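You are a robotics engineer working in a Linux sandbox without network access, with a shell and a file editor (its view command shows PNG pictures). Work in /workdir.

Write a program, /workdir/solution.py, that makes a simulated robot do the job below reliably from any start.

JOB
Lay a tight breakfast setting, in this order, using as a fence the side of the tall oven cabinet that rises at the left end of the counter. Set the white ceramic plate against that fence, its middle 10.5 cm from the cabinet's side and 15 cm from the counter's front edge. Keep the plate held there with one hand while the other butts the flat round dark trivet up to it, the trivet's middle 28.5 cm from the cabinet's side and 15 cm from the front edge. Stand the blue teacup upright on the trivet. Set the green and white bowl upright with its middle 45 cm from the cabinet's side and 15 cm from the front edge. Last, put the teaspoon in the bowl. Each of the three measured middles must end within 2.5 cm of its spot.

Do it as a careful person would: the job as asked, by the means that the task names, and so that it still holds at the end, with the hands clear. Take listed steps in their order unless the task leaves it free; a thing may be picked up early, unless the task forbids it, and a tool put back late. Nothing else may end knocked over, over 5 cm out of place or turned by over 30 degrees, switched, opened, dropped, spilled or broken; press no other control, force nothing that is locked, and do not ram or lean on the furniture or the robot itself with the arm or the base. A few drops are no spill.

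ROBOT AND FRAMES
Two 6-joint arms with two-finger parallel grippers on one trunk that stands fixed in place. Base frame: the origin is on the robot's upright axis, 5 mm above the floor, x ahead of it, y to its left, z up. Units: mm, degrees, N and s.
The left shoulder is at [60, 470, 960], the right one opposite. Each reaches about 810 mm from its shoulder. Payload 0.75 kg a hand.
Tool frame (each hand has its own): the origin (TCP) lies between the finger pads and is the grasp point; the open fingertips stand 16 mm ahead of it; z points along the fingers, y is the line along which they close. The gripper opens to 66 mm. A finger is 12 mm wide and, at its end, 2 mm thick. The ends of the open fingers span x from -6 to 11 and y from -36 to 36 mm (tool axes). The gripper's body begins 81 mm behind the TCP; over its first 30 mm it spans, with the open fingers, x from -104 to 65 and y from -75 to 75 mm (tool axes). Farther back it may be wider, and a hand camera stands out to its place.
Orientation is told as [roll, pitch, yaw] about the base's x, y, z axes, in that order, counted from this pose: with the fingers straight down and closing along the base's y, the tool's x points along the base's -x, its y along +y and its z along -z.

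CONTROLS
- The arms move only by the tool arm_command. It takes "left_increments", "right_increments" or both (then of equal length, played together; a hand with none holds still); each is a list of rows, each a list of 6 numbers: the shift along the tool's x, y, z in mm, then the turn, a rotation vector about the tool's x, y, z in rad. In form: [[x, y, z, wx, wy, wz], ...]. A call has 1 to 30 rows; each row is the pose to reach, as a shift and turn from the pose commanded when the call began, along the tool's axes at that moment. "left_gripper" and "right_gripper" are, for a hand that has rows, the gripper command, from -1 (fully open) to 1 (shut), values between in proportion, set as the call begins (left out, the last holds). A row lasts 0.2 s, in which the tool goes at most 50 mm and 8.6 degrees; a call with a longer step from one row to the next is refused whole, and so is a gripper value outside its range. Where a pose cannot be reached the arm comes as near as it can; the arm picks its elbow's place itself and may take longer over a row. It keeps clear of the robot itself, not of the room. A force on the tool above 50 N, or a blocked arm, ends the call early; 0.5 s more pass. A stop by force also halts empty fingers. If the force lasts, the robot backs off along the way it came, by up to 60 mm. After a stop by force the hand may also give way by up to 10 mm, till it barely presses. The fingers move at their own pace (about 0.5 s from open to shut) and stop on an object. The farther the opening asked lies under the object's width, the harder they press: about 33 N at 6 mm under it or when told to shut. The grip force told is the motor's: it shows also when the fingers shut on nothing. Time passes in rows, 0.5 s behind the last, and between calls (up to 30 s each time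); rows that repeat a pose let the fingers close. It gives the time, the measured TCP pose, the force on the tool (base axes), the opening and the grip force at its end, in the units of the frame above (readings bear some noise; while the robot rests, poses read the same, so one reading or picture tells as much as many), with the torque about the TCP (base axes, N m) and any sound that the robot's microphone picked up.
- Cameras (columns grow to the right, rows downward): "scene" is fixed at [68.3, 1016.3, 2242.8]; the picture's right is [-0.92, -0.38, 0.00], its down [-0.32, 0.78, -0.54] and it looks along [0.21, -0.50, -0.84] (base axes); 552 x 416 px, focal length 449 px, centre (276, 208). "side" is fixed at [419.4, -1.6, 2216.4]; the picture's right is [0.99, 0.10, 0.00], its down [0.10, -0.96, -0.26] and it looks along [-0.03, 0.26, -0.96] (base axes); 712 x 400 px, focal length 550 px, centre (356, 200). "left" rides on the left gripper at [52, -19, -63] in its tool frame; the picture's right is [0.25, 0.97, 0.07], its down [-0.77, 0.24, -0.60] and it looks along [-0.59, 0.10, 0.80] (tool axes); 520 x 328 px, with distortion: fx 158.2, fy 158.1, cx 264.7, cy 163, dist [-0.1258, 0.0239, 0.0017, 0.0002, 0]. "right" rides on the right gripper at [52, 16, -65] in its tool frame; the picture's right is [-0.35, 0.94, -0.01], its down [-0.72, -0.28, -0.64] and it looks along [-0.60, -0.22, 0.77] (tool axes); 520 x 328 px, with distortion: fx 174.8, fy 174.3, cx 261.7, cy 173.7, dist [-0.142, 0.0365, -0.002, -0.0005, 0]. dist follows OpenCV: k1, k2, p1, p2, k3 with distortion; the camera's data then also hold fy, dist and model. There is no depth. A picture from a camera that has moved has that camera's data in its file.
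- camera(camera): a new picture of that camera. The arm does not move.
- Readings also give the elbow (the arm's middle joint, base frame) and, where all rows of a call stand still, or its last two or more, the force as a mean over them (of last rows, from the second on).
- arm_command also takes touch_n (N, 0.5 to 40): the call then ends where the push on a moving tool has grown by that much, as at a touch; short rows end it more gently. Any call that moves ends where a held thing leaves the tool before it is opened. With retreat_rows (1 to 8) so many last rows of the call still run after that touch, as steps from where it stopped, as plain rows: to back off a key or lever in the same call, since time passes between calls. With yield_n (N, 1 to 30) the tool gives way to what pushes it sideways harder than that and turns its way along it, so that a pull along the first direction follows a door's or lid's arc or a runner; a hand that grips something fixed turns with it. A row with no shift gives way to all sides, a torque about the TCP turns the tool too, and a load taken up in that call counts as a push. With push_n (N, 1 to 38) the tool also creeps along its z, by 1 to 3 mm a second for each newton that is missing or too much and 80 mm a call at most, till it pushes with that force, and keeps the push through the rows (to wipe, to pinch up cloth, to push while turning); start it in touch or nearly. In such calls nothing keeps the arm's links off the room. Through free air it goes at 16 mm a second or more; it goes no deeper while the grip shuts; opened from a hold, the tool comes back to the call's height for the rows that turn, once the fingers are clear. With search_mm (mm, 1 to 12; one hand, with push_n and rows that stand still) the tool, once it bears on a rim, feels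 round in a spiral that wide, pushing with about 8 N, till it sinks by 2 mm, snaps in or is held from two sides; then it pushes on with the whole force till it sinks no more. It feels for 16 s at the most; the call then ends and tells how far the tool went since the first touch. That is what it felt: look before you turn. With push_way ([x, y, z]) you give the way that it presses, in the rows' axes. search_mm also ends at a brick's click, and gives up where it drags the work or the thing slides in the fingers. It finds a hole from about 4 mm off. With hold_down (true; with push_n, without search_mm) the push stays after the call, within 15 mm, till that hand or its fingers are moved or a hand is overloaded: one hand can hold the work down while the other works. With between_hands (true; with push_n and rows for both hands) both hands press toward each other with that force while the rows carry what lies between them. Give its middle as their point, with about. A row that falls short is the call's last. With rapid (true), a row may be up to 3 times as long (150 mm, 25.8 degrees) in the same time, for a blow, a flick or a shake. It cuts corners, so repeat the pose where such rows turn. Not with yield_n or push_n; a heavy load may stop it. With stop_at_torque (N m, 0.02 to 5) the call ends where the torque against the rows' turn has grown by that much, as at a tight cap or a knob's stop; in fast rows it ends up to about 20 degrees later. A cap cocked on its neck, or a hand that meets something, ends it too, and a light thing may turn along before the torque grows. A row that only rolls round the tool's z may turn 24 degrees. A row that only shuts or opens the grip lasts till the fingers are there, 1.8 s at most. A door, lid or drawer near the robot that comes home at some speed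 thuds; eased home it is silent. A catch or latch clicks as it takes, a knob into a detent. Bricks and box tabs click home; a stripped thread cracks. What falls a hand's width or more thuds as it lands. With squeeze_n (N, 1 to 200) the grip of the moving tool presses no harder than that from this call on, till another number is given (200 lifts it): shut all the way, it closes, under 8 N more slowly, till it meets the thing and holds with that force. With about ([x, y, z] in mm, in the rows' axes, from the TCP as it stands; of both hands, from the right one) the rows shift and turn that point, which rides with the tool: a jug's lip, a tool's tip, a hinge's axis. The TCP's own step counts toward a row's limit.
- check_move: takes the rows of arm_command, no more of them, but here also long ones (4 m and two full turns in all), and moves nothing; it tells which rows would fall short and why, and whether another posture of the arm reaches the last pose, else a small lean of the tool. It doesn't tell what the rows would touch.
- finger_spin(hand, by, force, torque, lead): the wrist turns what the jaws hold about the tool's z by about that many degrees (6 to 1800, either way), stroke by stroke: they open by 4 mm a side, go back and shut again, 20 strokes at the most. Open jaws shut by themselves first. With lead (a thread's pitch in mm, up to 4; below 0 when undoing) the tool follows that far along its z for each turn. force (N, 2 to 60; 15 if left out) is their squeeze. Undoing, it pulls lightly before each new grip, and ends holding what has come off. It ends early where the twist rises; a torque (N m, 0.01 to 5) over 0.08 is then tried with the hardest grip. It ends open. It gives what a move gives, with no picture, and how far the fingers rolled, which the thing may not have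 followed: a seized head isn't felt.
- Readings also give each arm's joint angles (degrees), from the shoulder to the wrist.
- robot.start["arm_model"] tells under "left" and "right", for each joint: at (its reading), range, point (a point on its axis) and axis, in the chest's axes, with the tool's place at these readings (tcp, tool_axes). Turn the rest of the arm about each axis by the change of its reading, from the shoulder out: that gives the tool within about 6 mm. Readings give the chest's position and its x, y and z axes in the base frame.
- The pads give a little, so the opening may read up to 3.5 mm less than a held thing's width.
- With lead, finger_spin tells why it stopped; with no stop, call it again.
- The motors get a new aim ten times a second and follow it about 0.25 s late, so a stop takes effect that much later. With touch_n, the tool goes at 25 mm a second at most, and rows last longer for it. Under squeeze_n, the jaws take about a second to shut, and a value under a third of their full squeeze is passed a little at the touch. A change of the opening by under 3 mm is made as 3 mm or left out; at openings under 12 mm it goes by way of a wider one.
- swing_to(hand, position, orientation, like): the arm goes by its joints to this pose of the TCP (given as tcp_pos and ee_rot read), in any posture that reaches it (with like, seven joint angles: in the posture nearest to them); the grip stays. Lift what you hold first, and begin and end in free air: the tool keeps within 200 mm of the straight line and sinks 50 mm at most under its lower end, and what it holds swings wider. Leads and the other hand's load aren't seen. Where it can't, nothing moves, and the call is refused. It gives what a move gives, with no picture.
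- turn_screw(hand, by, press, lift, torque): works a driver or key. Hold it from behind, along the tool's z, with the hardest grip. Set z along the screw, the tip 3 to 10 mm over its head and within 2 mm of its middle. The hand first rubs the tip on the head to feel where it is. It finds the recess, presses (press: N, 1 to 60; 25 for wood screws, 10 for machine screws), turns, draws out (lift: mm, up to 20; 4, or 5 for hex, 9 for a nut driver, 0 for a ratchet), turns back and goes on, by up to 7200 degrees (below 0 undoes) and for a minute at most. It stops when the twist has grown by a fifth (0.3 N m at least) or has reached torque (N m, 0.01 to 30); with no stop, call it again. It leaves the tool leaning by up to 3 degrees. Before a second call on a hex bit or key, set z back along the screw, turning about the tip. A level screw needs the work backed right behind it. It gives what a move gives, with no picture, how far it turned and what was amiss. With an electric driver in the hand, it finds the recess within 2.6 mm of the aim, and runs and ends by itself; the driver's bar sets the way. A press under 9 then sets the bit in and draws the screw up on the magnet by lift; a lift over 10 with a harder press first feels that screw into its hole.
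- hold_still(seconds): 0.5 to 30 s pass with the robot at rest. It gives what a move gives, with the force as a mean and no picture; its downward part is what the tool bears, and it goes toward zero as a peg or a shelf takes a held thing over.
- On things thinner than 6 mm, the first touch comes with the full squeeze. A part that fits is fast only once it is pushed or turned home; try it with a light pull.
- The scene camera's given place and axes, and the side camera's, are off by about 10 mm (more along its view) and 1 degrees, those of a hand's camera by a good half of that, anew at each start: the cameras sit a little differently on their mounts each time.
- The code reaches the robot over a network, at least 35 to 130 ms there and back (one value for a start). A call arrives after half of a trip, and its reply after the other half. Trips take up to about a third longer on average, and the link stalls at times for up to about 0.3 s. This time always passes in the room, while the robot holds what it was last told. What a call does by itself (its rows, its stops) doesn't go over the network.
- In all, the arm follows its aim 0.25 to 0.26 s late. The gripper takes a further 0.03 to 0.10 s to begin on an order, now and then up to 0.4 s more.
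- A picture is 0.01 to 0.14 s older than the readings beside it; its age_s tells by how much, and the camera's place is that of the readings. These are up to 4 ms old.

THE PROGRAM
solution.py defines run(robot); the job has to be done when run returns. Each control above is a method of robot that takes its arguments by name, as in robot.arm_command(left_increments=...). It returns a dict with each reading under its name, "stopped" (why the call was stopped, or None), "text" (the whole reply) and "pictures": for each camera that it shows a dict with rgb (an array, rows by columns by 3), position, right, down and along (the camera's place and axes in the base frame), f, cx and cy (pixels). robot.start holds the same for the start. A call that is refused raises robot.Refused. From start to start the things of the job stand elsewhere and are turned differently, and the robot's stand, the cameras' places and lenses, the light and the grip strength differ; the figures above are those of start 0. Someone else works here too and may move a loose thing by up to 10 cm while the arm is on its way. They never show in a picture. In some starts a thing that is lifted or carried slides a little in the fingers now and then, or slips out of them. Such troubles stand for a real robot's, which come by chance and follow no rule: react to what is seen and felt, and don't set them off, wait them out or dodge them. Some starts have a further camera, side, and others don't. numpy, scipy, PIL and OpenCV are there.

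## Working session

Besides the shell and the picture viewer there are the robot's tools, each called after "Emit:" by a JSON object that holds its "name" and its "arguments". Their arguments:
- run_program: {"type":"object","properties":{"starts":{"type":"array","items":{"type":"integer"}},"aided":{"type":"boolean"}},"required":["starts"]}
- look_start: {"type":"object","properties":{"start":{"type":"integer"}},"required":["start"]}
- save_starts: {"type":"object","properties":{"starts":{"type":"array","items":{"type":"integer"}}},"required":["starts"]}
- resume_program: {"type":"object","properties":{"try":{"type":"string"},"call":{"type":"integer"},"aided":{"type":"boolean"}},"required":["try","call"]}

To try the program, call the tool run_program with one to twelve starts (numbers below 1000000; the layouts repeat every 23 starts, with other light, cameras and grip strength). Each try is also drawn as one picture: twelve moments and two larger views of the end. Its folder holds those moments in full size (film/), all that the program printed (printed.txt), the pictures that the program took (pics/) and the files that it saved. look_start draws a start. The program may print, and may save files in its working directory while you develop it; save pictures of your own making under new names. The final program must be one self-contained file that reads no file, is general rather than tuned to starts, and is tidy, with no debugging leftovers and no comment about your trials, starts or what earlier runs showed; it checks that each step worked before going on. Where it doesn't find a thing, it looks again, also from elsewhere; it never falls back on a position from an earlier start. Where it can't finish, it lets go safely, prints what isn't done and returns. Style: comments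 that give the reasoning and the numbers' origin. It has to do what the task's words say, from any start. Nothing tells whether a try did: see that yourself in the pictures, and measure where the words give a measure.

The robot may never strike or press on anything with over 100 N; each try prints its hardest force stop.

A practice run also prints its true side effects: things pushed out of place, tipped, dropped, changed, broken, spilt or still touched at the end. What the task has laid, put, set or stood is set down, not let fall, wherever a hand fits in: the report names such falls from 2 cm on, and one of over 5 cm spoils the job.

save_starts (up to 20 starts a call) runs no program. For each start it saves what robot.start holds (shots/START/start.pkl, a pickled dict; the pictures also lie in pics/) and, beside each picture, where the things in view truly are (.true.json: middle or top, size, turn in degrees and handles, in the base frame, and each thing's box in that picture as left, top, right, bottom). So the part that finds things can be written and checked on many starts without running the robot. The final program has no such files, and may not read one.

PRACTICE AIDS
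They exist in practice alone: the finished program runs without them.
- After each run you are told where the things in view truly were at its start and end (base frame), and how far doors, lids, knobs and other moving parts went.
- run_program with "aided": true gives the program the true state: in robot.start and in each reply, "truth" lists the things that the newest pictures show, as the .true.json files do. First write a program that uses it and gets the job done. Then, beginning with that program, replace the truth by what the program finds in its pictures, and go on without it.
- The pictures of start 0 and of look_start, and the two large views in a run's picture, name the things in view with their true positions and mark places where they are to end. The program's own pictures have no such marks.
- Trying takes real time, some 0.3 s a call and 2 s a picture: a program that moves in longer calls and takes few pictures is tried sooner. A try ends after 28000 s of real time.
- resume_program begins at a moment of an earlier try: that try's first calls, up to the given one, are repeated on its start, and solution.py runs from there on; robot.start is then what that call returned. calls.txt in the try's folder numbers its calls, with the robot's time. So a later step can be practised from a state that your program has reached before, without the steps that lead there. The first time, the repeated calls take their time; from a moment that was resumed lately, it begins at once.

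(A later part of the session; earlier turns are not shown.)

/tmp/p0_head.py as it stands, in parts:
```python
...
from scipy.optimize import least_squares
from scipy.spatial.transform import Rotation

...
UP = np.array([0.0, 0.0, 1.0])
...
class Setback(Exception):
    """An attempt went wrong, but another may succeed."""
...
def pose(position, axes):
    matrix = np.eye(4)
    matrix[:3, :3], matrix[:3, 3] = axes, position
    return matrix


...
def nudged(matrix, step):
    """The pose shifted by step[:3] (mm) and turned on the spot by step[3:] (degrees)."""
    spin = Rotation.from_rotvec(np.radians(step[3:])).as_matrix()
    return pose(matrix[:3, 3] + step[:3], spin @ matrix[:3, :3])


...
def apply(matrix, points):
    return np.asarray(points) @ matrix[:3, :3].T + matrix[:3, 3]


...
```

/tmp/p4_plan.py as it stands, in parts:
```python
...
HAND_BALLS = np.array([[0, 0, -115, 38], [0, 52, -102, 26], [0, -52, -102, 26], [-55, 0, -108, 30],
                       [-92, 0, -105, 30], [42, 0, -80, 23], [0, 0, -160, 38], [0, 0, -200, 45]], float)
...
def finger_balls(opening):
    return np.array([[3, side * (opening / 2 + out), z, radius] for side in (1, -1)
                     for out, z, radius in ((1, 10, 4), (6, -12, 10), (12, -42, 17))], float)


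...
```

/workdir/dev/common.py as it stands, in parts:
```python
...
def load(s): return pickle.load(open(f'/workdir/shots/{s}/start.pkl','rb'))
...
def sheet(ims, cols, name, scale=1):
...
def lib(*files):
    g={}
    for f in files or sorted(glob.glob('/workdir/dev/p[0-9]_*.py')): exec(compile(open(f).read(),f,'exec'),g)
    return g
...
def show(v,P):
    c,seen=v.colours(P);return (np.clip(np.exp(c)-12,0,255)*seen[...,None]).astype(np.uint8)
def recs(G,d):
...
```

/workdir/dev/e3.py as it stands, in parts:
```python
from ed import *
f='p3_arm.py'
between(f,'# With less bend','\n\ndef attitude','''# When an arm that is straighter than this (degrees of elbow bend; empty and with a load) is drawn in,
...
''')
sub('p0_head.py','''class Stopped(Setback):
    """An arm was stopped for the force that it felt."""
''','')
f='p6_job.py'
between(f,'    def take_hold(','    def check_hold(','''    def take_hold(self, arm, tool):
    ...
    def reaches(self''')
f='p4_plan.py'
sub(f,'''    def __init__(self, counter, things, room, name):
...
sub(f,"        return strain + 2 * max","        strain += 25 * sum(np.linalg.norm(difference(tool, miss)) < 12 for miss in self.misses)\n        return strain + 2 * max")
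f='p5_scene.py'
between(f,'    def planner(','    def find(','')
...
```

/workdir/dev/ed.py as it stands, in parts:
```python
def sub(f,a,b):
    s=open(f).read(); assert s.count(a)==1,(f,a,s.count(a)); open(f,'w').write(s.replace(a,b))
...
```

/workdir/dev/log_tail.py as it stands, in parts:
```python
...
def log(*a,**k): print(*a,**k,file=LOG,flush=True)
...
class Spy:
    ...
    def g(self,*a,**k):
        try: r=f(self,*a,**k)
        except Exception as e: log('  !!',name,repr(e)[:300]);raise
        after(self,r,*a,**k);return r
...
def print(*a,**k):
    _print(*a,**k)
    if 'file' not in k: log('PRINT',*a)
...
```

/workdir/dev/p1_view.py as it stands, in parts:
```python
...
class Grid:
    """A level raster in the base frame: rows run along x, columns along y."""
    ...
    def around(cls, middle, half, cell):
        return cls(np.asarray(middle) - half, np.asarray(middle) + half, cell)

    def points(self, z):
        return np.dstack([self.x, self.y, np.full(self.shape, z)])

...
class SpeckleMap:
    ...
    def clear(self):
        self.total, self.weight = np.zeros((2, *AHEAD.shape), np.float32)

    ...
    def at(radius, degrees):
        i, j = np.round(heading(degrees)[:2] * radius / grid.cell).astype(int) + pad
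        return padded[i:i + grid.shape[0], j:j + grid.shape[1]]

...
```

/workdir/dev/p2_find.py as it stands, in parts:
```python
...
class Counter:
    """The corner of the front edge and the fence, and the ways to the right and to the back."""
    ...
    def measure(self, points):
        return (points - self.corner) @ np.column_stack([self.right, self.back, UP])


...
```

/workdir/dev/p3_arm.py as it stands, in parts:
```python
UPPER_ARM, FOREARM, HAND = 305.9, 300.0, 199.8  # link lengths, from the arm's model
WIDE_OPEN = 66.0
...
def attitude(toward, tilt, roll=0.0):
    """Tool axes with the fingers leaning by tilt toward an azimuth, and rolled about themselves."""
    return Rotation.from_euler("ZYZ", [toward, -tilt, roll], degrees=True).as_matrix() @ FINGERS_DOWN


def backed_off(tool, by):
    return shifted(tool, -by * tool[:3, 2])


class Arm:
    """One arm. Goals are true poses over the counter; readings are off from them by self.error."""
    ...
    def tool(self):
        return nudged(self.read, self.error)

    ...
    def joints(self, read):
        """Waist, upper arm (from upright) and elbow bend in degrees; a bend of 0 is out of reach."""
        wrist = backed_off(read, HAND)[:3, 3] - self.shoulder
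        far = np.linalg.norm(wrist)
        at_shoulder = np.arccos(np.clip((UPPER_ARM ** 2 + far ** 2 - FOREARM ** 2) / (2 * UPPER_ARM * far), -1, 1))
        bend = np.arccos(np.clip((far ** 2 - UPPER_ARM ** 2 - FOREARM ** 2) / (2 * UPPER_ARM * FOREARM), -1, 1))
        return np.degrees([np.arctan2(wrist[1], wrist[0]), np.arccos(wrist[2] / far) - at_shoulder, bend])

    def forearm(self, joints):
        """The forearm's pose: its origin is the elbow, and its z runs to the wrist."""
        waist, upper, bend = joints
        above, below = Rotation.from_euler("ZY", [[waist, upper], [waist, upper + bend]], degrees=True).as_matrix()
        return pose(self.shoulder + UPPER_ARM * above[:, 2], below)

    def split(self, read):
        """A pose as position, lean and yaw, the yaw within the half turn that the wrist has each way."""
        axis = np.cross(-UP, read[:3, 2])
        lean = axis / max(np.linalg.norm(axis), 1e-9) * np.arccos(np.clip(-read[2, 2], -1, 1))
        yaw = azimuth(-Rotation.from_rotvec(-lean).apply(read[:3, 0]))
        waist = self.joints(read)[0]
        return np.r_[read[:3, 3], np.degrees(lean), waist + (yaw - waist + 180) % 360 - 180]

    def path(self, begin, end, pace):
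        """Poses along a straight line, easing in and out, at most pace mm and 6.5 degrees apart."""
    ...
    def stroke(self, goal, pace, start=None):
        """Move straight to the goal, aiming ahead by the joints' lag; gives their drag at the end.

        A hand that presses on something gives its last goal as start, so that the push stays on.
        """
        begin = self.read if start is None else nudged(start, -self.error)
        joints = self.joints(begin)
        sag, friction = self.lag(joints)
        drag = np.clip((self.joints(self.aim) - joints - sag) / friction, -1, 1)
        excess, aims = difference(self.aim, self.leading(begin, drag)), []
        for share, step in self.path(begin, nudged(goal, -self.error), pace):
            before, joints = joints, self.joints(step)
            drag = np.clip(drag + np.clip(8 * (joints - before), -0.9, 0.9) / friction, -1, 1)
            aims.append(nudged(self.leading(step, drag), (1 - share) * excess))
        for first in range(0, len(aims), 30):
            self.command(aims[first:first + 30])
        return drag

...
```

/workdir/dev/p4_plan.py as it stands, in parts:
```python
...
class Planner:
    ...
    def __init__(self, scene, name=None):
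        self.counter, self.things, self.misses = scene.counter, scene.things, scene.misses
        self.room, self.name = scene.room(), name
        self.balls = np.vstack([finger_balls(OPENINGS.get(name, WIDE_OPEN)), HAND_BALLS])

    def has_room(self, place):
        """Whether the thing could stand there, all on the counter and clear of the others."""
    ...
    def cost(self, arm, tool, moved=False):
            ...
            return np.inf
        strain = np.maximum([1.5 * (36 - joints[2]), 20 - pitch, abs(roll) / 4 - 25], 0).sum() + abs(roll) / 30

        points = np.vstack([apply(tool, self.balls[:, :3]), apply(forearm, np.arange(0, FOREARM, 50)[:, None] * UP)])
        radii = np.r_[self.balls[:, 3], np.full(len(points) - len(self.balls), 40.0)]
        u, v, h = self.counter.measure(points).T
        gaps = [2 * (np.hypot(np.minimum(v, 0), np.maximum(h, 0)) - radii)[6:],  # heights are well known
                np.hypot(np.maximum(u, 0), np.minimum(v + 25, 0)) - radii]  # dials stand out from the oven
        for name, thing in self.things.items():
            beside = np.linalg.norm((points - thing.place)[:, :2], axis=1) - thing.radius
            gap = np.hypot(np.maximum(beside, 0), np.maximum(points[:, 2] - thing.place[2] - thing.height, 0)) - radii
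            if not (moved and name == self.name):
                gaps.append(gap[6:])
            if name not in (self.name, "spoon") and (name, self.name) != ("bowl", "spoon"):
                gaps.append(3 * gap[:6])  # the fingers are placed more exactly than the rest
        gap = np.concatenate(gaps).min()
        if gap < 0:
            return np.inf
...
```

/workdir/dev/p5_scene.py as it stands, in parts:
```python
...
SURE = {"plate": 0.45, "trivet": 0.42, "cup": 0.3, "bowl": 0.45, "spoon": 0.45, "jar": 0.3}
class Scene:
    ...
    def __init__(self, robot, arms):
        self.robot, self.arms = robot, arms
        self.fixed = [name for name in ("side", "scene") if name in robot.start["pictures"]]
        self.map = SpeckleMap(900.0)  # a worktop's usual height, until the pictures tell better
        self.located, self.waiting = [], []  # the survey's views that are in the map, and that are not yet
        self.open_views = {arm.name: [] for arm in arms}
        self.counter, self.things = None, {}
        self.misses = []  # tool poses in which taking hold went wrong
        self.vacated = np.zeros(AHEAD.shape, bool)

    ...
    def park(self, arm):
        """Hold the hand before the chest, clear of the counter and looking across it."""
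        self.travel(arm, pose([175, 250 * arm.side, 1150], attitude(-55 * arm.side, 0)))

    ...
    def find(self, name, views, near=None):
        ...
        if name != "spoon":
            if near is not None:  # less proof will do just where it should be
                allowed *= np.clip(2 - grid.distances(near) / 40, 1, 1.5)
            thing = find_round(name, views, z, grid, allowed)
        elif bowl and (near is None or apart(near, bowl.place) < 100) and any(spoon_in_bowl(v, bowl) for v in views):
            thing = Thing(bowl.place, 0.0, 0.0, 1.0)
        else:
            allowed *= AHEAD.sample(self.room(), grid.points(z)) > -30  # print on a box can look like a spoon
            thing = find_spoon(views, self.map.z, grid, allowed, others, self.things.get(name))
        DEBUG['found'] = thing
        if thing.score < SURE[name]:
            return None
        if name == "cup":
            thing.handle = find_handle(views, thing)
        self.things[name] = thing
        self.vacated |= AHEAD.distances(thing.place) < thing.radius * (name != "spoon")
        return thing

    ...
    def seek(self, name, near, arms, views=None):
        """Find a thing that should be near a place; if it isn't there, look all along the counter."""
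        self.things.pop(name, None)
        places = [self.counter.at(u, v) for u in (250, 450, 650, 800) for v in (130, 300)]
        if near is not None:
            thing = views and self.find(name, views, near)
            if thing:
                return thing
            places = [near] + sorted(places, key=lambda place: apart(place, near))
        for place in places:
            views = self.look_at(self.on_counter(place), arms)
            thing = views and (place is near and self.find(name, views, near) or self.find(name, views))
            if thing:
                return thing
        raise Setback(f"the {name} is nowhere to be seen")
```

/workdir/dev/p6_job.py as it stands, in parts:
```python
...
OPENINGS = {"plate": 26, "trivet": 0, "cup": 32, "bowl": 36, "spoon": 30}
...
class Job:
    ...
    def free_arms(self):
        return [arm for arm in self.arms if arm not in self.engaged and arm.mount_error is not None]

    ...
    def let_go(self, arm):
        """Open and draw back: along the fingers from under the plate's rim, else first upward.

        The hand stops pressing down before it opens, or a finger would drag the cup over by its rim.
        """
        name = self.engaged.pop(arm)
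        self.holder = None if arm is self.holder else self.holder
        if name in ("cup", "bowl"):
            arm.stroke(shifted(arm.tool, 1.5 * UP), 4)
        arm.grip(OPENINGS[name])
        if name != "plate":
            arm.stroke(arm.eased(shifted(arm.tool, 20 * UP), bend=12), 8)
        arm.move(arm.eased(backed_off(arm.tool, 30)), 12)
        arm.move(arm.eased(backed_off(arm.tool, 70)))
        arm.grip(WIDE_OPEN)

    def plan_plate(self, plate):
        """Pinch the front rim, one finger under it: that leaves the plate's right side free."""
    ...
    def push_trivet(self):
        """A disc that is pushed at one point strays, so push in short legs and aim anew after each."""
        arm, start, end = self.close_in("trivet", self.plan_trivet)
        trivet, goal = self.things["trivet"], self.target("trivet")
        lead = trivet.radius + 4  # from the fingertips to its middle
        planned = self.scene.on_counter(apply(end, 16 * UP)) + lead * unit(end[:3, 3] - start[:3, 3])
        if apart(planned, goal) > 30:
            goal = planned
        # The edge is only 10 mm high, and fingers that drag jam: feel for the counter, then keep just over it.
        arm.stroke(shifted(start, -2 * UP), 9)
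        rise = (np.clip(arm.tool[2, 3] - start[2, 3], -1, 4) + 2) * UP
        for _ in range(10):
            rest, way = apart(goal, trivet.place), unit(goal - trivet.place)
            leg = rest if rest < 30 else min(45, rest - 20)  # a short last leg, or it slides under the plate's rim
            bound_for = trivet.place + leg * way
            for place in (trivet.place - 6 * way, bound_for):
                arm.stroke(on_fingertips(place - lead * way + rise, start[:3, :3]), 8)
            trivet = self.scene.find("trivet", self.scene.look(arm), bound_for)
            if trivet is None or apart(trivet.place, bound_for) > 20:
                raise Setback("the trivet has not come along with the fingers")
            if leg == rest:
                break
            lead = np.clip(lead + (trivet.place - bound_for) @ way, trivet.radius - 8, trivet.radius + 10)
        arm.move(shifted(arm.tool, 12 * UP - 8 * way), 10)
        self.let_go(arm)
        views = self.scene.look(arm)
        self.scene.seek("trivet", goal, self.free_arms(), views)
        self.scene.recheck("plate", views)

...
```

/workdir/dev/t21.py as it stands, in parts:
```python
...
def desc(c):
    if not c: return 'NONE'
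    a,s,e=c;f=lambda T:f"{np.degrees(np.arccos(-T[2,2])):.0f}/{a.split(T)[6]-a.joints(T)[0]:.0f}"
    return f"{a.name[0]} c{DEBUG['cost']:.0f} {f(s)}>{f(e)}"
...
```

```bash
cd /workdir/runs; f(){ sed 's/ J \[.*\] o/ o/; s/ sag .*//; s/array//g' | tr -s ' ' | cut -c1-170; }; n=$(grep -n "find bowl" 029_start9/log.txt | sed -n 4p | cut -d: -f1); tail -n +$n 029_start9/log.txt | grep -v locate | f | head -62; grep "find spoon" 029_start9/log.txt | sed -n 8,20p | f
```

```text
 find bowl OK 0.69 r75.0 [632. 113. 0.] TRUE [639. 112.] z[ 0. 71.] tilt 0 yaw 21.0
 plan 4 right (([589., 57., 63.]), ([ 8., -27., 0., 64.])) (([407., 94., 63.]), ([ 8., -27., 0., 64.]))
 #272 mv r [597. 16. 165.] miss [ 0.4 -1.1 0.6 0.1 -0.1 -0.2] o 66.0
 #273 mv r [597. 16. 142.] miss [-1.7 -0.1 -0.4 0. 0.1 0.3] o 66.0
 find bowl OK 0.95 r75.0 [631. 113. 0.] TRUE [639. 112.] z[ 0. 71.] tilt 0 yaw 21.0
 plan 3 right (([589., 57., 63.]), ([ 8., -27., 0., 64.])) (([407., 94., 63.]), ([ 8., -27., 0., 64.]))
 #277 grip r (36,) {} 36.0 [596. 14. 141.] 
 #278 mv r [593. 37. 102.] miss [ 0.4 -0.9 0.3 -0.3 0.3 0.2] o 36.0
 find bowl OK 0.83 r77.0 [631. 110. 0.] TRUE [639. 112.] z[ 0. 71.] tilt 0 yaw 21.0
 #282 mv r [590. 44. 82.] miss [-0.7 0.2 -0.1 -0.2 0.6 0.2] o 36.0
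 #283 mv r [588. 54. 63.] miss [-2.2 0.3 0.5 -0.2 0.6 0.2] o 36.0
 #284 grip r (0,) {'squeeze': 32} 9.8 [589. 52. 60.] 
 #285 mv r [588. 54. 87.] miss [-0.9 0.7 -5.3 -0.1 0.6 -0.1] o 9.6
 #286 mv r [588. 54. 87.] miss [-0.6 0.9 -2.2 0. 0.5 -0.1] o 9.6
 #287 mv r [427. 74. 87.] miss [-2.4 1.4 1. 0.3 0. 0.2] o 9.6
 #288 mv r [407. 94. 79.] miss [ 0.9 0.7 1.5 0.3 -0.2 -0.2] o 9.6
 #289 mv r [407. 94. 69.] miss [-0.4 -0.5 -0.8 -0.2 0.4 -0.2] o 9.6
 #290 mv r [407. 94. 60.] miss [-1.9 -0.7 0.2 -0.4 0.3 0. ] o 9.6
 #291 mv r [408. 92. 61.] miss [-1.2 -0.1 -1.1 -0. 0.1 -0.2] o 9.6
 #292 grip r (36,) {} 35.6 [408. 92. 66.] 
 #293 mv r [408. 92. 86.] miss [ 1.2 -0.2 2. 0.3 -0.4 -0.3] o 35.6
 #294 mv r [411. 79. 114.] miss [-1.4 2.2 0.3 -0.3 -0.2 0.4] o 35.6
 #295 mv r [415. 44. 176.] miss [ 0.1 1.9 -0.2 -0.3 0.1 0.2] o 35.6
 #296 grip r (66.0,) {} 65.7 [414. 44. 177.] 
 find bowl OK 0.98 r75.0 [457. 155. -0.] TRUE [462. 154.] z[ 0. 71.] tilt 0 yaw 21.0
 plan 53 right (([585., 270., 16.]), ([ 0., -40., 0., -16.])) (([468., 122., 62.]), ([25., -3., 0., 0.]))
 #300 mv r [579. 212. 165.] miss [-3. -2.5 0.1 -0. 0.5 -0. ] o 65.7
 #301 mv r [579. 213. 85.] miss [ 0.3 0.1 -1.4 -0.1 0.5 -0.1] o 65.7
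 find spoon OK 0.61 r75.0 [587. 277. 0.] 168 TRUE [593. 279.] z[ 0. 15.] tilt 0 yaw -14.0
 plan 43 right (([585., 268., 16.]), ([ 0., -35., 0., -15.])) (([459., 117., 64.]), ([ 23., -4., 0., -13.]))
 #305 grip r (30,) {} 29.6 [574. 210. 84.] 
 #306 mv r [582. 243. 53.] miss [-0.2 -0.9 1.3 0. 0.2 -0. ] o 29.6
 find spoon OK 0.82 r75.0 [585. 277. 0.] 168 TRUE [593. 279.] z[ 0. 15.] tilt 0 yaw -14.0
 #310 mv r [582. 255. 34.] miss [-3.9 -0.4 -1.4 -0.1 0.8 -0.3] o 29.6
 #311 mv r [583. 268. 17.] miss [-2.8 0.8 3. -0. 0.4 -0.3] o 29.6
 #312 grip r (14,) {} 13.7 [582. 266. 19.] 
 #313 mv r [583. 268. 12.] miss [-1.1 0.6 5.8 0.2 -0.3 0.2] o 13.8
 #314 grip r (0,) {'squeeze': 32} 2.0 [583. 268. 17.] 
 #315 mv r [587. 258. 130.] miss [-1.5 -0.8 -4.8 -0.2 0.7 -0.2] o 2.0
 #316 mv r [587. 258. 130.] miss [-0.8 -0.3 -0.9 0.1 0.2 -0.2] o 2.0
 !! stroke Setback('the right arm was stopped in row 12 (right hand): the held thing left the tool')
PRINT Setback: the right arm was stopped in row 12 (right hand): the held thing left the tool.
 #318 grip r (30,) {} 30.0 [504. 165. 135.] 
 #319 mv r [504. 165. 155.] miss [ 0.5 -0.7 2.4 0.2 -0.6 -0.1] o 30.0
 #320 mv r [515. 152. 184.] miss [-0.8 -1.3 -0.4 -0.3 0.2 -0.1] o 30.0
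 #321 mv r [537. 120. 244.] miss [-1.1 -2.1 1. 0.1 -0.3 -0.2] o 30.0
 #322 grip r (66.0,) {} 66.0 [540. 119. 248.] 
 find spoon NO 0.41 r65.0 [541. 243. 0.] -60 TRUE [541. 242.] z[-4. 18.] tilt 13 yaw 123.0
 plan 13 right (([536., 113., 165.]), ([ 12., -16., 0., 38.])) (([536., 113., 165.]), ([ 12., -16., 0., 38.]))
 #326 mv r [536. 113. 165.] miss [ 1.9 0.3 0.3 0.4 -0.6 -0.5] o 66.0
 find spoon NO 0.35 r65.0 [544. 241. 0.] -56 TRUE [541. 242.] z[-4. 18.] tilt 13 yaw 123.0
 find spoon NO 0.35 r65.0 [545. 242. 0.] -56 TRUE [541. 242.] z[-4. 18.] tilt 13 yaw 123.0
 plan 5 right (([487., 83., 165.]), ([ 14., -14., 0., 44.])) (([487., 83., 165.]), ([ 14., -14., 0., 44.]))
 #330 mv r [487. 83. 165.] miss [ 3.1 1.4 1.9 0.1 -0.7 -0.2] o 66.0
 find spoon NO 0.43 r65.0 [526. 237. 0.] -62 TRUE [541. 242.] z[-4. 18.] tilt 13 yaw 123.0
 plan 12 right (([520., 180., 165.]), ([ 24., -32., 0., 36.])) (([520., 180., 165.]), ([ 24., -32., 0., 36.]))
 #334 mv r [520. 180. 165.] miss [ 2.4 -2.3 -0.7 -0.2 0.2 -0.1] o 66.0
 find spoon NO 0.40 r65.0 [544. 244. 0.] -60 TRUE [541. 242.] z[-4. 18.] tilt 13 yaw 123.0
 plan 7 right (([660., 103., 165.]), ([ 4., -9., 0., 26.])) (([660., 103., 165.]), ([ 4., -9., 0., 26.]))
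 #338 mv r [660. 103. 165.] miss [-0.5 0.3 -2.2 0.4 -0.3 -0.1] o 66.0
 find spoon NO 0.38 r65.0 [537. 243. 0.] -64 TRUE [541. 242.] z[-4. 18.] tilt 13 yaw 123.0
 plan 10 right (([675., 208., 165.]), ([ 11., -28., 0., 21.])) (([675., 208., 165.]), ([ 11., -28., 0., 21.]))
 find spoon NO 0.40 r65.0 [544. 244. 0.] -60 TRUE [541. 242.] z[-4. 18.] tilt 13 yaw 123.0
 find spoon NO 0.38 r65.0 [537. 243. 0.] -64 TRUE [541. 242.] z[-4. 18.] tilt 13 yaw 123.0
 find spoon NO 0.43 r65.0 [541. 243. 0.] -64 TRUE [541. 242.] z[-4. 18.] tilt 13 yaw 123.0
 find spoon NO 0.39 r65.0 [518. 235. 0.] -64 TRUE [541. 242.] z[-4. 18.] tilt 13 yaw 123.0
 find spoon NO 0.33 r65.0 [291. 229. 0.] 68 TRUE [541. 242.] z[-4. 18.] tilt 13 yaw 123.0
 find spoon NO 0.39 r65.0 [539. 243. 0.] -60 TRUE [541. 242.] z[-4. 18.] tilt 13 yaw 123.0
 find spoon NO 0.33 r65.0 [806. 157. 0.] -120 TRUE [541. 242.] z[-4. 18.] tilt 13 yaw 123.0
 find spoon NO 0.39 r65.0 [518. 235. 0.] -64 TRUE [541. 242.] z[-4. 18.] tilt 13 yaw 123.0
 find spoon NO 0.33 r65.0 [290. 229. 0.] 68 TRUE [541. 242.] z[-4. 18.] tilt 13 yaw 123.0
 find spoon NO 0.43 r65.0 [530. 238. 0.] -62 TRUE [541. 242.] z[-4. 18.] tilt 13 yaw 123.0
 find spoon NO 0.42 r65.0 [542. 242. 0.] -58 TRUE [541. 242.] z[-4. 18.] tilt 13 yaw 123.0
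 find spoon NO 0.39 r65.0 [541. 240. 0.] -58 TRUE [541. 242.] z[-4. 18.] tilt 13 yaw 123.0
 find spoon OK 0.51 r70.0 [539. 240. 0.] -62 TRUE [541. 242.] z[-4. 18.] tilt 13 yaw 123.0
```

```bash
cd /workdir/runs; f(){ sed 's/ J \[.*\] o/ o/; s/ sag .*//; s/array//g' | tr -s ' ' | cut -c1-170; }; n=$(grep -n "row 10\|row 12 (right" 029_start9/log.txt | grep PRINT | cut -d: -f1); echo $n; for k in $n; do :; done; k=$(echo $n | cut -d' ' -f1); sed -n "$((k-13)),$((k+9))p" 029_start9/log.txt | grep -v locate | f; grep -l "held thing" */printed.txt; python3 - <<'E'
import glob,re
for f in sorted(glob.glob('/workdir/runs/02[3-9]*/log.txt')):
    L=open(f).read().split('\n');last=None
    for i,l in enumerate(L):
        if l.startswith('  plan') and 'inf' not in l: plan=l
        if 'find spoon OK' in l and 'r0.0' not in l: last=l
        elif l.startswith('  find') and 'HELD' not in l: last=None
        if last and "squeeze" in l:
            num=lambda s:[float(x) for x in re.findall(r'-?\d+\.?\d*',s)]
            o,u,v,z=num(l.split('}')[1])[:4];t=num(last.split('TRUE')[1]);p=num(plan)
            held=next((x.split('HELD')[1] for x in L[i:i+14] if 'HELD' in x),'SLIP' if any('held thing' in x for x in L[i:i+14]) else '-')
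            print(f.split('/')[3],l.split()[2],'o',o,'z',z,'lean',p[4:6],'yaw',p[7],re.sub(r'TRUE \[.*?\]| yaw.*','',held))
E
```

```text
254 308
 #249 mv r [654. 18. 102.] miss [-1.9 1.1 -2.5 0. 0.5 -0.3] o 35.8
 #250 mv r [654. 18. 102.] miss [ 0.7 1.2 1.1 0.6 0.2 -0.2] o 35.8
 find bowl OK 0.87 r77.0 [691. 92. 0.] TRUE [702. 93.] z[ 0. 71.] tilt 0 yaw 24.0
 #254 mv r [651. 26. 82.] miss [-2.7 1.5 -2.3 0.3 1.1 0.4] o 35.8
 #255 mv r [649. 36. 63.] miss [-2.7 0.8 -2.1 0.1 0.8 -0. ] o 35.8
 #256 grip r (0,) {'squeeze': 32} 10.9 [648. 34. 60.] 
 #257 mv r [649. 36. 87.] miss [-0.5 0.4 -4.2 0.3 0.8 -0.1] o 10.9
 #258 mv r [649. 36. 87.] miss [-1.8 2.1 -2.1 0.4 0.7 0. ] o 10.9
 #259 mv r [649. 36. 87.] miss [-1.6 2.4 -1.4 0.4 0.7 0. ] o 10.9
 #260 mv r [649. 36. 87.] miss [-3.6 1.3 -1.1 0.4 0.7 0. ] o 10.9
 #261 mv r [649. 36. 87.] miss [-2.4 1.8 -0.8 0.8 0.5 -0.1] o 10.9
 !! stroke Setback('the right arm was stopped in row 10 (right hand): the held thing left the tool')
PRINT Setback: the right arm was stopped in row 10 (right hand): the held thing left the tool.
 #263 mv r [537. 54. 94.] miss [ 0.5 2. 4.3 0.1 -0.3 -0.1] o 0.0
 #264 grip r (36,) {} 36.0 [535. 55. 99.] 
 #265 mv r [535. 55. 119.] miss [-1. -0.3 3.6 0.3 -0.3 -0.2] o 36.0
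 #266 mv r [539. 39. 149.] miss [-2.4 1.4 1.4 -0. -0.2 0.5] o 36.0
 #267 mv r [545. 4. 211.] miss [-1.2 0.7 -0.3 0.1 -0.1 0.1] o 36.0
 #268 grip r (66.0,) {} 66.0 [544. 1. 214.] 
 find bowl OK 0.69 r75.0 [632. 113. 0.] TRUE [639. 112.] z[ 0. 71.] tilt 0 yaw 21.0
 plan 4 right (([589., 57., 63.]), ([ 8., -27., 0., 64.])) (([407., 94., 63.]), ([ 8., -27., 0., 64.]))
018_start12/printed.txt
018_start18/printed.txt
024_start20/printed.txt
025_start13/printed.txt
029_start9/printed.txt
023_start11 r o 0.0 z 16.0 lean [5.0, -14.0] yaw 110.0 -
023_start15 r o 3.8 z 20.0 lean [19.0, -23.0] yaw 135.0   z[ 91. 169.] tilt 66
023_start18 r o 5.3 z 18.0 lean [0.0, -30.0] yaw 185.0   z[ 89. 181.] tilt 42
023_start18 r o 5.5 z 18.0 lean [0.0, -35.0] yaw 7.0 -
023_start18 r o 2.0 z 17.0 lean [0.0, -0.0] yaw 8.0   z[ 79. 169.] tilt 89
023_start3 r o 5.2 z 17.0 lean [10.0, -11.0] yaw 52.0   z[ 81. 162.] tilt 28
023_start3 r o 4.7 z 16.0 lean [10.0, -11.0] yaw 54.0   z[ 83. 162.] tilt 27
023_start4 r o 5.1 z 19.0 lean [9.0, -23.0] yaw 24.0 -
023_start4 r o 4.5 z 19.0 lean [-2.0, 5.0] yaw 26.0   z[ 61. 154.] tilt 46
023_start7 r o 4.9 z 18.0 lean [15.0, -42.0] yaw 37.0 -
023_start7 r o 5.2 z 18.0 lean [-10.0, -2.0] yaw 34.0   z[ 77. 166.] tilt 59
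024_start11 r o 5.1 z 18.0 lean [7.0, -19.0] yaw 114.0   z[ 83. 160.] tilt 26
024_start13 r o 1.9 z 17.0 lean [10.0, -11.0] yaw -75.0   z[ 84. 173.] tilt 77
024_start14 l o 4.6 z 18.0 lean [-26.0, -31.0] yaw -37.0 -
024_start14 l o 5.0 z 17.0 lean [3.0, 4.0] yaw -34.0   z[ 71. 157.] tilt 33
024_start17 l o 4.4 z 18.0 lean [0.0, -30.0] yaw 5.0   z[ 76. 165.] tilt 32
024_start21 r o 5.1 z 17.0 lean [-3.0, -9.0] yaw 82.0   z[ 83. 172.] tilt 33
024_start22 r o 4.9 z 20.0 lean [-10.0, -28.0] yaw 87.0   z[ 79. 159.] tilt 26
024_start7 r o 5.2 z 18.0 lean [15.0, -42.0] yaw 37.0 -
024_start7 r o 4.9 z 17.0 lean [-15.0, 3.0] yaw 31.0   z[ 84. 172.] tilt 46
024_start9 r o 2.0 z 17.0 lean [0.0, -40.0] yaw -16.0   z[ 61. 169.] tilt 66
025_start1 r o 4.3 z 17.0 lean [0.0, -5.0] yaw 86.0   z[ 74. 164.] tilt 49
025_start10 r o 4.3 z 18.0 lean [6.0, -8.0] yaw -8.0   z[ 77. 145.] tilt 26
025_start13 r o 1.9 z 17.0 lean [10.0, -11.0] yaw -75.0   z[ 80. 186.] tilt 76
025_start19 r o 6.1 z 18.0 lean [15.0, -42.0] yaw 34.0   z[ 59. 154.] tilt 38
025_start20 r o 4.9 z 17.0 lean [0.0, -15.0] yaw 80.0   z[ 72. 157.] tilt 33
025_start6 r o 4.4 z 18.0 lean [10.0, -11.0] yaw -29.0   z[ 75. 154.] tilt 30
025_start8 r o 5.3 z 17.0 lean [9.0, -23.0] yaw 20.0 -
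025_start8 r o 4.3 z 17.0 lean [2.0, 5.0] yaw 20.0   z[ 83. 178.] tilt 61
025_start9 r o 2.0 z 17.0 lean [0.0, -35.0] yaw -15.0   z[ 56. 162.] tilt 66
026_start13 r o 1.9 z 19.0 lean [10.0, -11.0] yaw -77.0   z[ 82. 176.] tilt 74
026_start21 r o 4.8 z 17.0 lean [-3.0, -9.0] yaw 82.0   z[ 82. 173.] tilt 36
026_start30 r o 5.1 z 23.0 lean [17.0, -47.0] yaw 38.0 -
026_start30 r o 4.8 z 18.0 lean [-10.0, 2.0] yaw 30.0   z[ 82. 169.] tilt 53
026_start7 r o 4.9 z 17.0 lean [15.0, -42.0] yaw 37.0 -
026_start7 r o 4.9 z 19.0 lean [-20.0, 3.0] yaw 32.0   z[ 83. 166.] tilt 48
027_start13 r o 5.2 z 19.0 lean [10.0, -11.0] yaw -75.0   z[ 24. 174.] tilt 85
027_start13 r o 5.0 z 18.0 lean [5.0, -14.0] yaw 95.0   z[ 81. 176.] tilt 75
027_start21 r o 4.8 z 17.0 lean [-3.0, -9.0] yaw 82.0   z[ 84. 175.] tilt 41
027_start32 r o 5.2 z 18.0 lean [0.0, -40.0] yaw -16.0   z[ 62. 155.] tilt 34
027_start9 r o 0.0 z 18.0 lean [0.0, -35.0] yaw -15.0 -
027_start9 r o 2.0 z 17.0 lean [26.0, -31.0] yaw -17.0   z[ 68. 166.] tilt 63
028_start21 r o 5.1 z 17.0 lean [-10.0, -2.0] yaw 80.0   z[ 88. 172.] tilt 30
028_start32 r o 4.9 z 18.0 lean [0.0, -40.0] yaw -16.0   z[ 66. 154.] tilt 31
028_start9 r o 2.0 z 17.0 lean [0.0, -40.0] yaw -16.0   z[ 58. 160.] tilt 66
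029_start1 r o 4.3 z 19.0 lean [13.0, -15.0] yaw 84.0   z[ 75. 161.] tilt 37
029_start12 r o 4.4 z 17.0 lean [-2.0, -5.0] yaw -18.0   z[ 74. 161.] tilt 36
029_start13 r o 1.9 z 19.0 lean [10.0, -11.0] yaw -75.0   z[ 88. 179.] tilt 77
029_start2 r o 5.1 z 17.0 lean [-5.0, -14.0] yaw 170.0   z[ 81. 160.] tilt 28
029_start6 r o 3.7 z 18.0 lean [13.0, -8.0] yaw 152.0   z[ 71. 158.] tilt 35
029_start7 r o 5.2 z 17.0 lean [15.0, -42.0] yaw 37.0 -
029_start7 r o 4.9 z 18.0 lean [-15.0, 3.0] yaw 31.0   z[ 79. 167.] tilt 53
029_start8 r o 5.0 z 18.0 lean [10.0, -28.0] yaw 18.0 -
029_start8 r o 5.3 z 17.0 lean [2.0, -5.0] yaw 12.0   z[ 81. 175.] tilt 34
029_start9 r o 2.0 z 17.0 lean [0.0, -35.0] yaw -15.0 SLIP
```

```bash
cd /workdir/dev; cat > t66.py <<'E'
from common import *
G=lib();globals().update(G)
R=recs(G,'029_start9');ims=[]
K=[k for k,r in enumerate(R) if r['name']=='spoon' and r['found']['score']<0.45][:5]
for k in K[:2]+K[3:5]:
    r=R[k];g=Grid.around(r['truth']['teaspoon']['centre'],110,0.7)
    for v in r['views']: ims.append(show(v,g.points(r['z']+6))[::-1,::-1])
sheet(ims,4,'/tmp/a.png')
E
python3 t66.py
```

```text
(no output)
```

View /tmp/a.png

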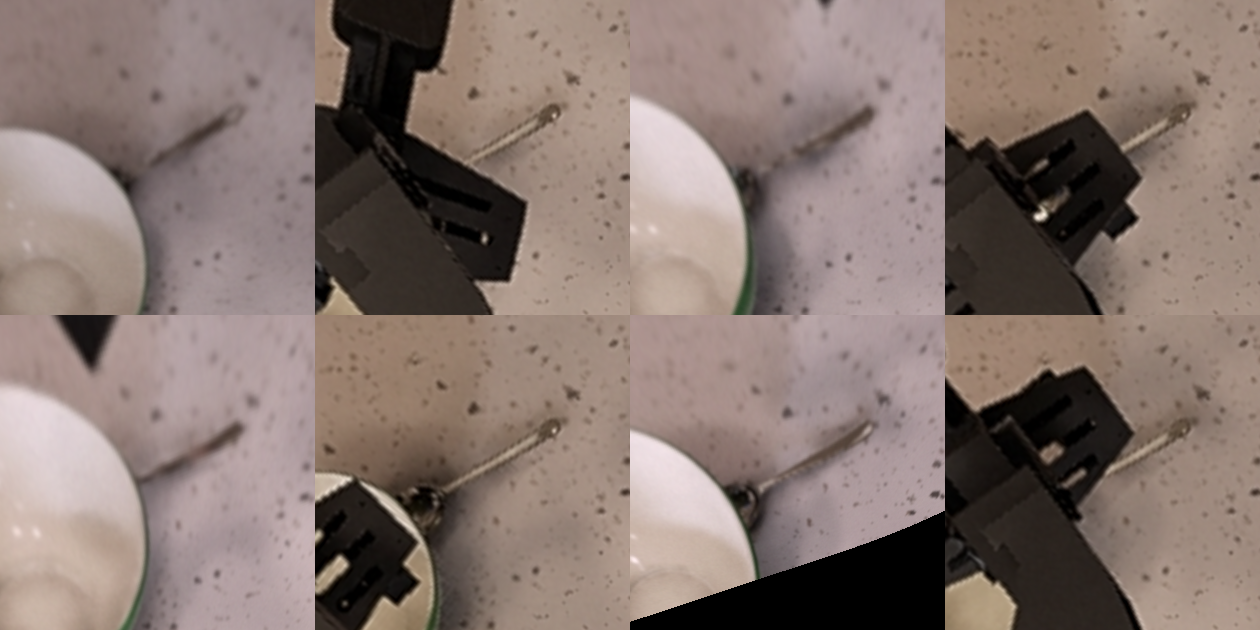

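```bash
cd /workdir/dev; cat t21.py | head -40; cat > t67.py <<'E'
from common import *
import re,os
G=lib();globals().update(G)
from scipy.spatial.distance import cdist
class Rb: start=load(1)
A={n:Arm(Rb,n) for n in('left','right')}
def body(arm,tool):
    f=arm.forearm(arm.joints(tool))
    return np.vstack([apply(tool,HAND_BALLS[:,:3]),apply(f,np.arange(0,FOREARM,50)[:,None]*UP)]),np.r_[HAND_BALLS[:,3],[40]*6]
def gap(a,b): return (cdist(a[0],b[0])-a[1][:,None]-b[1]).min()
rest={n:body(a,pose([175,250*a.side,1150],attitude(-55*a.side,0))) for n,a in A.items()}
for d in sorted(os.listdir('/workdir/runs')):
    if not(d[:3] in('028','029') or d in('024_start14','024_start17','023_start3','025_start10')): continue
    C=Counter(**pickle.load(open(f'/workdir/runs/{d}/rec.pkl','rb'))[0]['counter'])
    def T(x): return nudged(pose(C.at(*x[:3]),attitude(x[6],0)),np.r_[0,0,0,x[3:6]])
    held=None;g1=[];g2=[];stage=0
    for l in open(f'/workdir/runs/{d}/log.txt'):
        if l.startswith('  plan') and 'inf' not in l:
            x=np.array([float(v) for v in re.findall(r'-?\d+\.?\d*',l)][1:]);n=l.split()[2];s,e=T(x[:7]),T(x[7:])
            if stage==0: pl=x[7:];held=body(A['left'],e)
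            elif stage==1 and n=='right': g1.append([gap(held,body(A[n],t)) for t in(e,backed_off(e,50),backed_off(e,100))])
            else: g2.append([gap(rest['left' if n=='right' else 'right'],body(A[n],t)) for t in(s,e,backed_off(e,100))])
        if 'grip l (0,)' in l and stage==0: stage=1
        if 'grip l (26' in l and stage==1: stage=2
    print(d,'plate',pl,'holder',np.min(g1,0) if g1 else '','parked',np.min(g2,0))
E
python3 t67.py
```

```text
from common import *
import time,sys,types
G=lib();globals().update(G)
def fake(s,err=0):
    t=truth(s);t={**truth(s+23 if s<17 else s),**t};O,U,V,z,k=frame(t)
    job=Job(types.SimpleNamespace(start=load(s)));S=job.scene;S.counter=Counter(np.r_[O,z],np.r_[U,0],np.r_[V,0]);S.map.z=z
    rng=np.random.default_rng(s)
    for a in S.arms:a.mount_error=0;a.error=err*rng.normal(size=6)*[3,3,3,2.5,2.5,2.5]
    P=lambda n:np.r_[t[n]['centre'][:2],z];h=unit(flat(np.array(t['teacup']['handles'][0])-P('teacup')))
    S.things.update(plate=Thing(P('side plate'),99,20,1),trivet=Thing(P('round trivet'),75,9,1),cup=Thing(P('teacup')-13*h,42,62,1,h),bowl=Thing(P('cereal bowl'),t['cereal bowl']['size'][0]/2-1,t['cereal bowl']['size'][2],1),spoon=Thing(P('teaspoon'),t['teaspoon']['size'][0]/2,14,1,-heading(t['teaspoon']['yaw'])))
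    if 'honey jar' in t: S.things['jar']=Thing(P('honey jar'),34,t['honey jar']['size'][2],1)
    uv=S.counter.measure(AHEAD.points(z));S.map.bare=(uv[...,1]<440)&(uv[...,0]<1000)
    for n in('honey jar','canister','tissue box','lid'):
        if n in t:S.map.bare&=np.hypot(AHEAD.x-P(n)[0],AHEAD.y-P(n)[1])>t[n]['size'][0]/2+5
    return job
def desc(c):
    if not c: return 'NONE'
    a,s,e=c;f=lambda T:f"{np.degrees(np.arccos(-T[2,2])):.0f}/{a.split(T)[6]-a.joints(T)[0]:.0f}"
    return f"{a.name[0]} c{DEBUG['cost']:.0f} {f(s)}>{f(e)}"
if __name__=='__main__':
  for s in range(23):
    t0=time.time();j=fake(s,int(sys.argv[1]));T=j.things;out=[desc(j.plan_plate(T['plate']))]
    T['plate'].place=j.scene.counter.at(97,150);j.engaged[j.left]='plate';o=''
    for k in range(4):
        c=j.plan_trivet(T['trivet'])
        if not c: j.engaged.clear();c=j.plan_trivet(T['trivet'])
        d=c[2][:3,3]-c[1][:3,3];T['trivet'].place=T['trivet'].place+d-12*unit(d);o+=desc(c)+f' {np.linalg.norm(d)-12:.0f} '
        if apart(T['trivet'].place,j.target('trivet'))<5: break
    out.append(o);j.engaged.clear()
    if sys.argv[2:]: print(s,o,f'{time.time()-t0:.0f}s');continue
    T['trivet'].place=j.scene.counter.at(274,150)
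    for n in('cup','bowl','spoon'):
        o=''
        for k in range(3):
            c=j.plan_spoon(T[n]) if n=='spoon' else j.plan_vessel(n,T[n]);o+=desc(c)+' '
            if not c: break
            T[n].place=apply(c[2]@np.linalg.inv(c[1]),T[n].place)
            if apart(T[n].place,j.target(n))<NEAR_ENOUGH[n]: break
            o+=str(j.scene.counter.measure(T[n].place)[:2].round())
        out.append(o);T[n].place=j.target(n)
023_start3 plate [ 97.  49.  22.  -4. -45.   0. -95.] holder [141.1 160.4 188.3] parked [246.8 195.4 160.2]
024_start14 plate [147.  63.  22.  24. -38.   0. -58.] holder  parked [158.4 237.3 196.9]
024_start17 plate [150.  61.  22.  24. -32.   0. -53.] holder  parked [223.8 429.7 379.5]
025_start10 plate [ 97.  49.  22.   2. -45.   0. -88.] holder [141.5 163.2 193.1] parked [263.1 202.3 167.1]
028_start21 plate [126.  51.  22.  12. -43.   0. -75.] holder [-10.5 -24.8  10.9] parked [306.1 175.4 142.2]
028_start32 plate [150.  61.  22.  27. -36.   0. -54.] holder [-47.8 -14.  -10.6] parked [204.2 198.3 147.6]
028_start9 plate [126.  51.  22.  16. -42.   0. -69.] holder [-12.4 -28.3   2. ] parked [196.5 188.3 156.7]
029_start1 plate [126.  51.  22.  12. -43.   0. -74.] holder [18.5 39.5 76.6] parked [328.9 195.1 163.2]
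029_start12 plate [ 99.  47.  22.  -5. -45.   0. -96.] holder [113.1 126.4 151.3] parked [214.3 214.3 206. ]
029_start13 plate [ 99.  47.  22.   5. -45.   0. -84.] holder [55.7 63.7 57. ] parked [320.1 199.7 160.4]
029_start2 plate [126.  51.  22.  13. -43.   0. -74.] holder [-13.5 -27.5   8.6] parked [279.1 176.6 124.9]
029_start6 plate [126.  51.  22.   7. -44.   0. -81.] holder [ 63.5  93.  131.3] parked [284.1 148.7  84.1]
029_start7 plate [ 99.  47.  22.   0. -45.   0. -90.] holder [111.1 131.7 160.6] parked [276.5 169.  109.1]
029_start8 plate [ 99.  47.  22.  -6. -45.   0. -97.] holder [70.1 66.6 81.8] parked [291.4 223.3 171.9]
029_start9 plate [126.  51.  22.  16. -42.   0. -69.] holder [-13.9 -29.1   2.2] parked [221.1 188.9 157.3]
```

```bash
cd /workdir/dev; mkdir -p bak29; cp p*.py bak29/; python3 - <<'E'
from ed import *
# 1. friction lead ahead of the motion
sub('p3_arm.py','''        for share, step in self.path(begin, nudged(goal, -self.error), pace):
            before, joints = joints, self.joints(step)
''','''        steps = list(self.path(begin, nudged(goal, -self.error), pace))
        # The friction is taken up two rows early, or the elbow starts before the shoulder and the hand hops.
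        for (share, step), (_, coming) in zip([(0, begin)] * 2 + steps, steps + steps[-1:] * 2):
            before, joints = joints, self.joints(coming)
''')
# 2. the holding hand as an obstacle
sub('p4_plan.py','''        self.balls = np.vstack([finger_balls(OPENINGS.get(name, WIDE_OPEN)), HAND_BALLS])
''','''        self.balls = np.vstack([finger_balls(OPENINGS.get(name, WIDE_OPEN)), HAND_BALLS])
        self.holding = [arm for arm in scene.arms if arm.pinching]  # an idle hand is parked out of the way
''')
sub('p4_plan.py','''        for name, thing in self.things.items():
            beside =''','''        for other in self.holding:
            for back in (0, 45, 90) if other is not arm else ():  # also on the way in and out
                distances = cdist(points - back * tool[:3, 2], apply(other.tool, HAND_BALLS[:, :3]))
                gaps.append((distances - HAND_BALLS[:, 3]).min(1) - radii)
        for name, thing in self.things.items():
            beside =''')
sub('p0_head.py','from scipy.spatial.transform','from scipy.spatial.distance import cdist\nfrom scipy.spatial.transform')
# 3. make room before the holder draws back
sub('p6_job.py','''        name = self.engaged.pop(arm)
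        self.holder = None if arm is self.holder else self.holder
''','''        if arm is self.holder:
            self.holder = None
            for other in self.free_arms():  # it may still be close by
                self.scene.park(other)
        name = self.engaged.pop(arm)
''')
# 4. push heights
sub('p6_job.py','''        rise = (np.clip(arm.tool[2, 3] - start[2, 3], -1, 4) + 2) * UP
''','''        rise = np.clip(arm.tool[2, 3] - start[2, 3], -1, 4) * UP
''')
sub('p6_job.py','''            for place in (trivet.place - 6 * way, bound_for):''','''            for place in (trivet.place - 9 * way, bound_for + 1.5 * UP):''')
# 5. a weak sighting of the spoon gets a second chance
sub('p5_scene.py','''        self.misses = []''','''        self.hunches = {}  # how each thing was last seen, or else most likely glimpsed
        self.glimpses = []  # the finds of the present search that were too weak to trust
        self.misses = []''')
sub('p5_scene.py',"others, self.things.get(name))","others, self.hunches.get(name))")
sub('p5_scene.py','''        if thing.score < SURE[name]:
''','''        if thing.score < SURE[name]:
            self.glimpses.append(thing)
''')
sub('p5_scene.py','''        self.things[name] = thing
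        self.vacated''','''        self.things[name] = self.hunches[name] = thing
        self.vacated''')
sub('p5_scene.py','''        self.things.pop(name, None)
''','''        self.things.pop(name, None)
        self.glimpses.clear()
''')
sub('p5_scene.py','''        raise Setback(f"the {name} is nowhere''','''        self.hunches[name] = max(self.glimpses, key=lambda thing: thing.score, default=None)
        raise Setback(f"the {name} is nowhere''')
sub('t21.py',"out=[desc(j.plan_plate(T['plate']))]","c=j.plan_plate(T['plate']);out=[desc(c)+str(j.scene.counter.measure(c[2][:3,3])[0].round())];j.left.read=nudged(c[2],-j.left.error);j.left.opening=4")
sub('t21.py',"if not c: j.engaged.clear();","if not c: j.engaged.clear();j.left.opening=66;")
sub('t21.py',"out.append(o);j.engaged.clear()\n    if sys.argv[2:]: print(s,o,","out.append(o);j.engaged.clear();j.left.opening=66\n    if sys.argv[2:]: print(s,out[0],'|',o,")
E
(python3 t21.py 0 x > /tmp/o0 & python3 t21.py 1 x > /tmp/o1; wait); paste -d'\n' /tmp/o0 /tmp/o1
```

```text
0 l c32 40/-30>40/-97150.0 | l c9 10/-4>10/-43 228  1s
0 l c31 40/-30>40/-97150.0 | l c9 10/-4>10/-43 228  1s
1 l c10 45/-29>45/-5199.0 | r c27 40/79>40/64 221  0s
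1 l c10 45/-29>45/-5199.0 | r c29 40/79>40/64 221  0s
2 l c11 45/-22>45/-3899.0 | r c23 45/36>45/26 220  0s
2 l c11 45/-22>45/-3899.0 | r c23 15/-9>15/-23 220  0s
3 l c10 45/-26>45/-4599.0 | r c9 15/-26>15/-39 221  0s
3 l c10 45/-26>45/-4599.0 | r c18 30/40>30/31 221  0s
4 l c11 45/-17>45/-3099.0 | r c19 40/45>40/30 221  0s
4 l c10 45/-17>45/-3099.0 | r c20 40/45>40/30 221  0s
5 l c29 45/108>45/47126.0 | l c11 0/3>0/-37 233  1s
5 l c29 40/106>40/49125.0 | l c11 0/3>0/-37 233  1s
6 l c16 45/-17>45/-46126.0 | r c55 15/-25>15/-29 100 r c21 45/-64>45/-69 120  1s
6 l c16 45/-17>45/-46126.0 | r c54 15/-42>15/-45 100 r c21 45/-64>45/-69 120  1s
7 l c11 45/-32>45/-6499.0 | r c53 45/52>45/42 180 r c35 45/-80>45/-84 62  1s
7 l c11 45/-32>45/-6499.0 | r c52 40/73>40/61 200 r c26 45/-81>45/-84 42  1s
8 l c13 45/-43>45/-6999.0 | r c50 45/38>45/32 180 r c20 45/-53>45/-56 40  1s
8 l c12 45/-43>45/-6999.0 | r c51 40/39>40/33 160 r c22 45/-71>45/-75 60  1s
9 l c11 45/-21>45/-3899.0 | r c48 45/39>45/29 180 r c20 35/-76>35/-79 41  1s
9 l c11 45/-21>45/-3899.0 | r c51 40/41>40/31 160 r c21 40/67>40/63 61  1s
10 l c11 45/-16>45/-2899.0 | r c15 15/-40>15/-54 212  0s
10 l c11 45/-16>45/-2899.0 | r c11 15/-40>15/-54 212  0s
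11 l c11 45/-25>45/-4799.0 | r c30 45/50>45/41 220  0s
11 l c10 45/-25>45/-4799.0 | r c30 45/50>45/41 220  0s
12 l c10 45/-24>45/-3899.0 | r c2 0/-26>0/-45 246  0s
12 l c11 45/-24>45/-3899.0 | r c3 0/-26>0/-45 246  0s
13 l c10 45/-22>45/-3999.0 | r c64 15/-57>15/-63 80 r c22 45/53>45/45 139  1s
13 l c11 45/-22>45/-3999.0 | r c64 15/-73>15/-79 80 r c21 45/53>45/45 139  1s
14 l c22 45/-17>45/-64150.0 | l c9 0/-1>0/-30 213  1s
14 l c21 45/-17>45/-64150.0 | l c9 0/-1>0/-30 213  1s
15 l c11 45/-18>45/-3099.0 | r c29 40/28>40/15 220  0s
15 l c11 45/-18>45/-3099.0 | r c30 45/26>45/13 220  0s
16 l c22 45/-2>45/-69150.0 | l c9 0/5>0/-29 228  1s
16 l c23 45/-2>45/-69150.0 | l c9 0/5>0/-29 228  1s
17 l c32 40/-25>40/-92150.0 | l c8 5/-6>5/-43 220  1s
17 l c28 40/-25>40/-92150.0 | l c8 5/-6>5/-43 220  1s
18 l c10 45/-34>45/-5899.0 | r c20 40/57>40/47 220  0s
18 l c11 45/-34>45/-5899.0 | r c22 40/78>40/65 220  0s
19 l c10 45/-22>45/-4099.0 | r c20 45/40>45/25 265  0s
19 l c11 45/-22>45/-4099.0 | r c29 45/40>45/25 265  0s
20 l c10 45/-36>45/-6199.0 | r c24 40/58>40/48 220  0s
20 l c10 45/-36>45/-6199.0 | r c27 45/56>45/47 220  0s
21 l c10 45/-26>45/-4799.0 | r c34 45/35>45/26 220  0s
21 l c10 45/-26>45/-4799.0 | r c45 15/-28>15/-37 140 r c16 40/-37>40/-43 80  1s
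22 l c11 45/-24>45/-4199.0 | r c25 40/21>40/13 215  0s
22 l c11 45/-24>45/-4199.0 | r c18 15/-24>15/-38 215  0s
```

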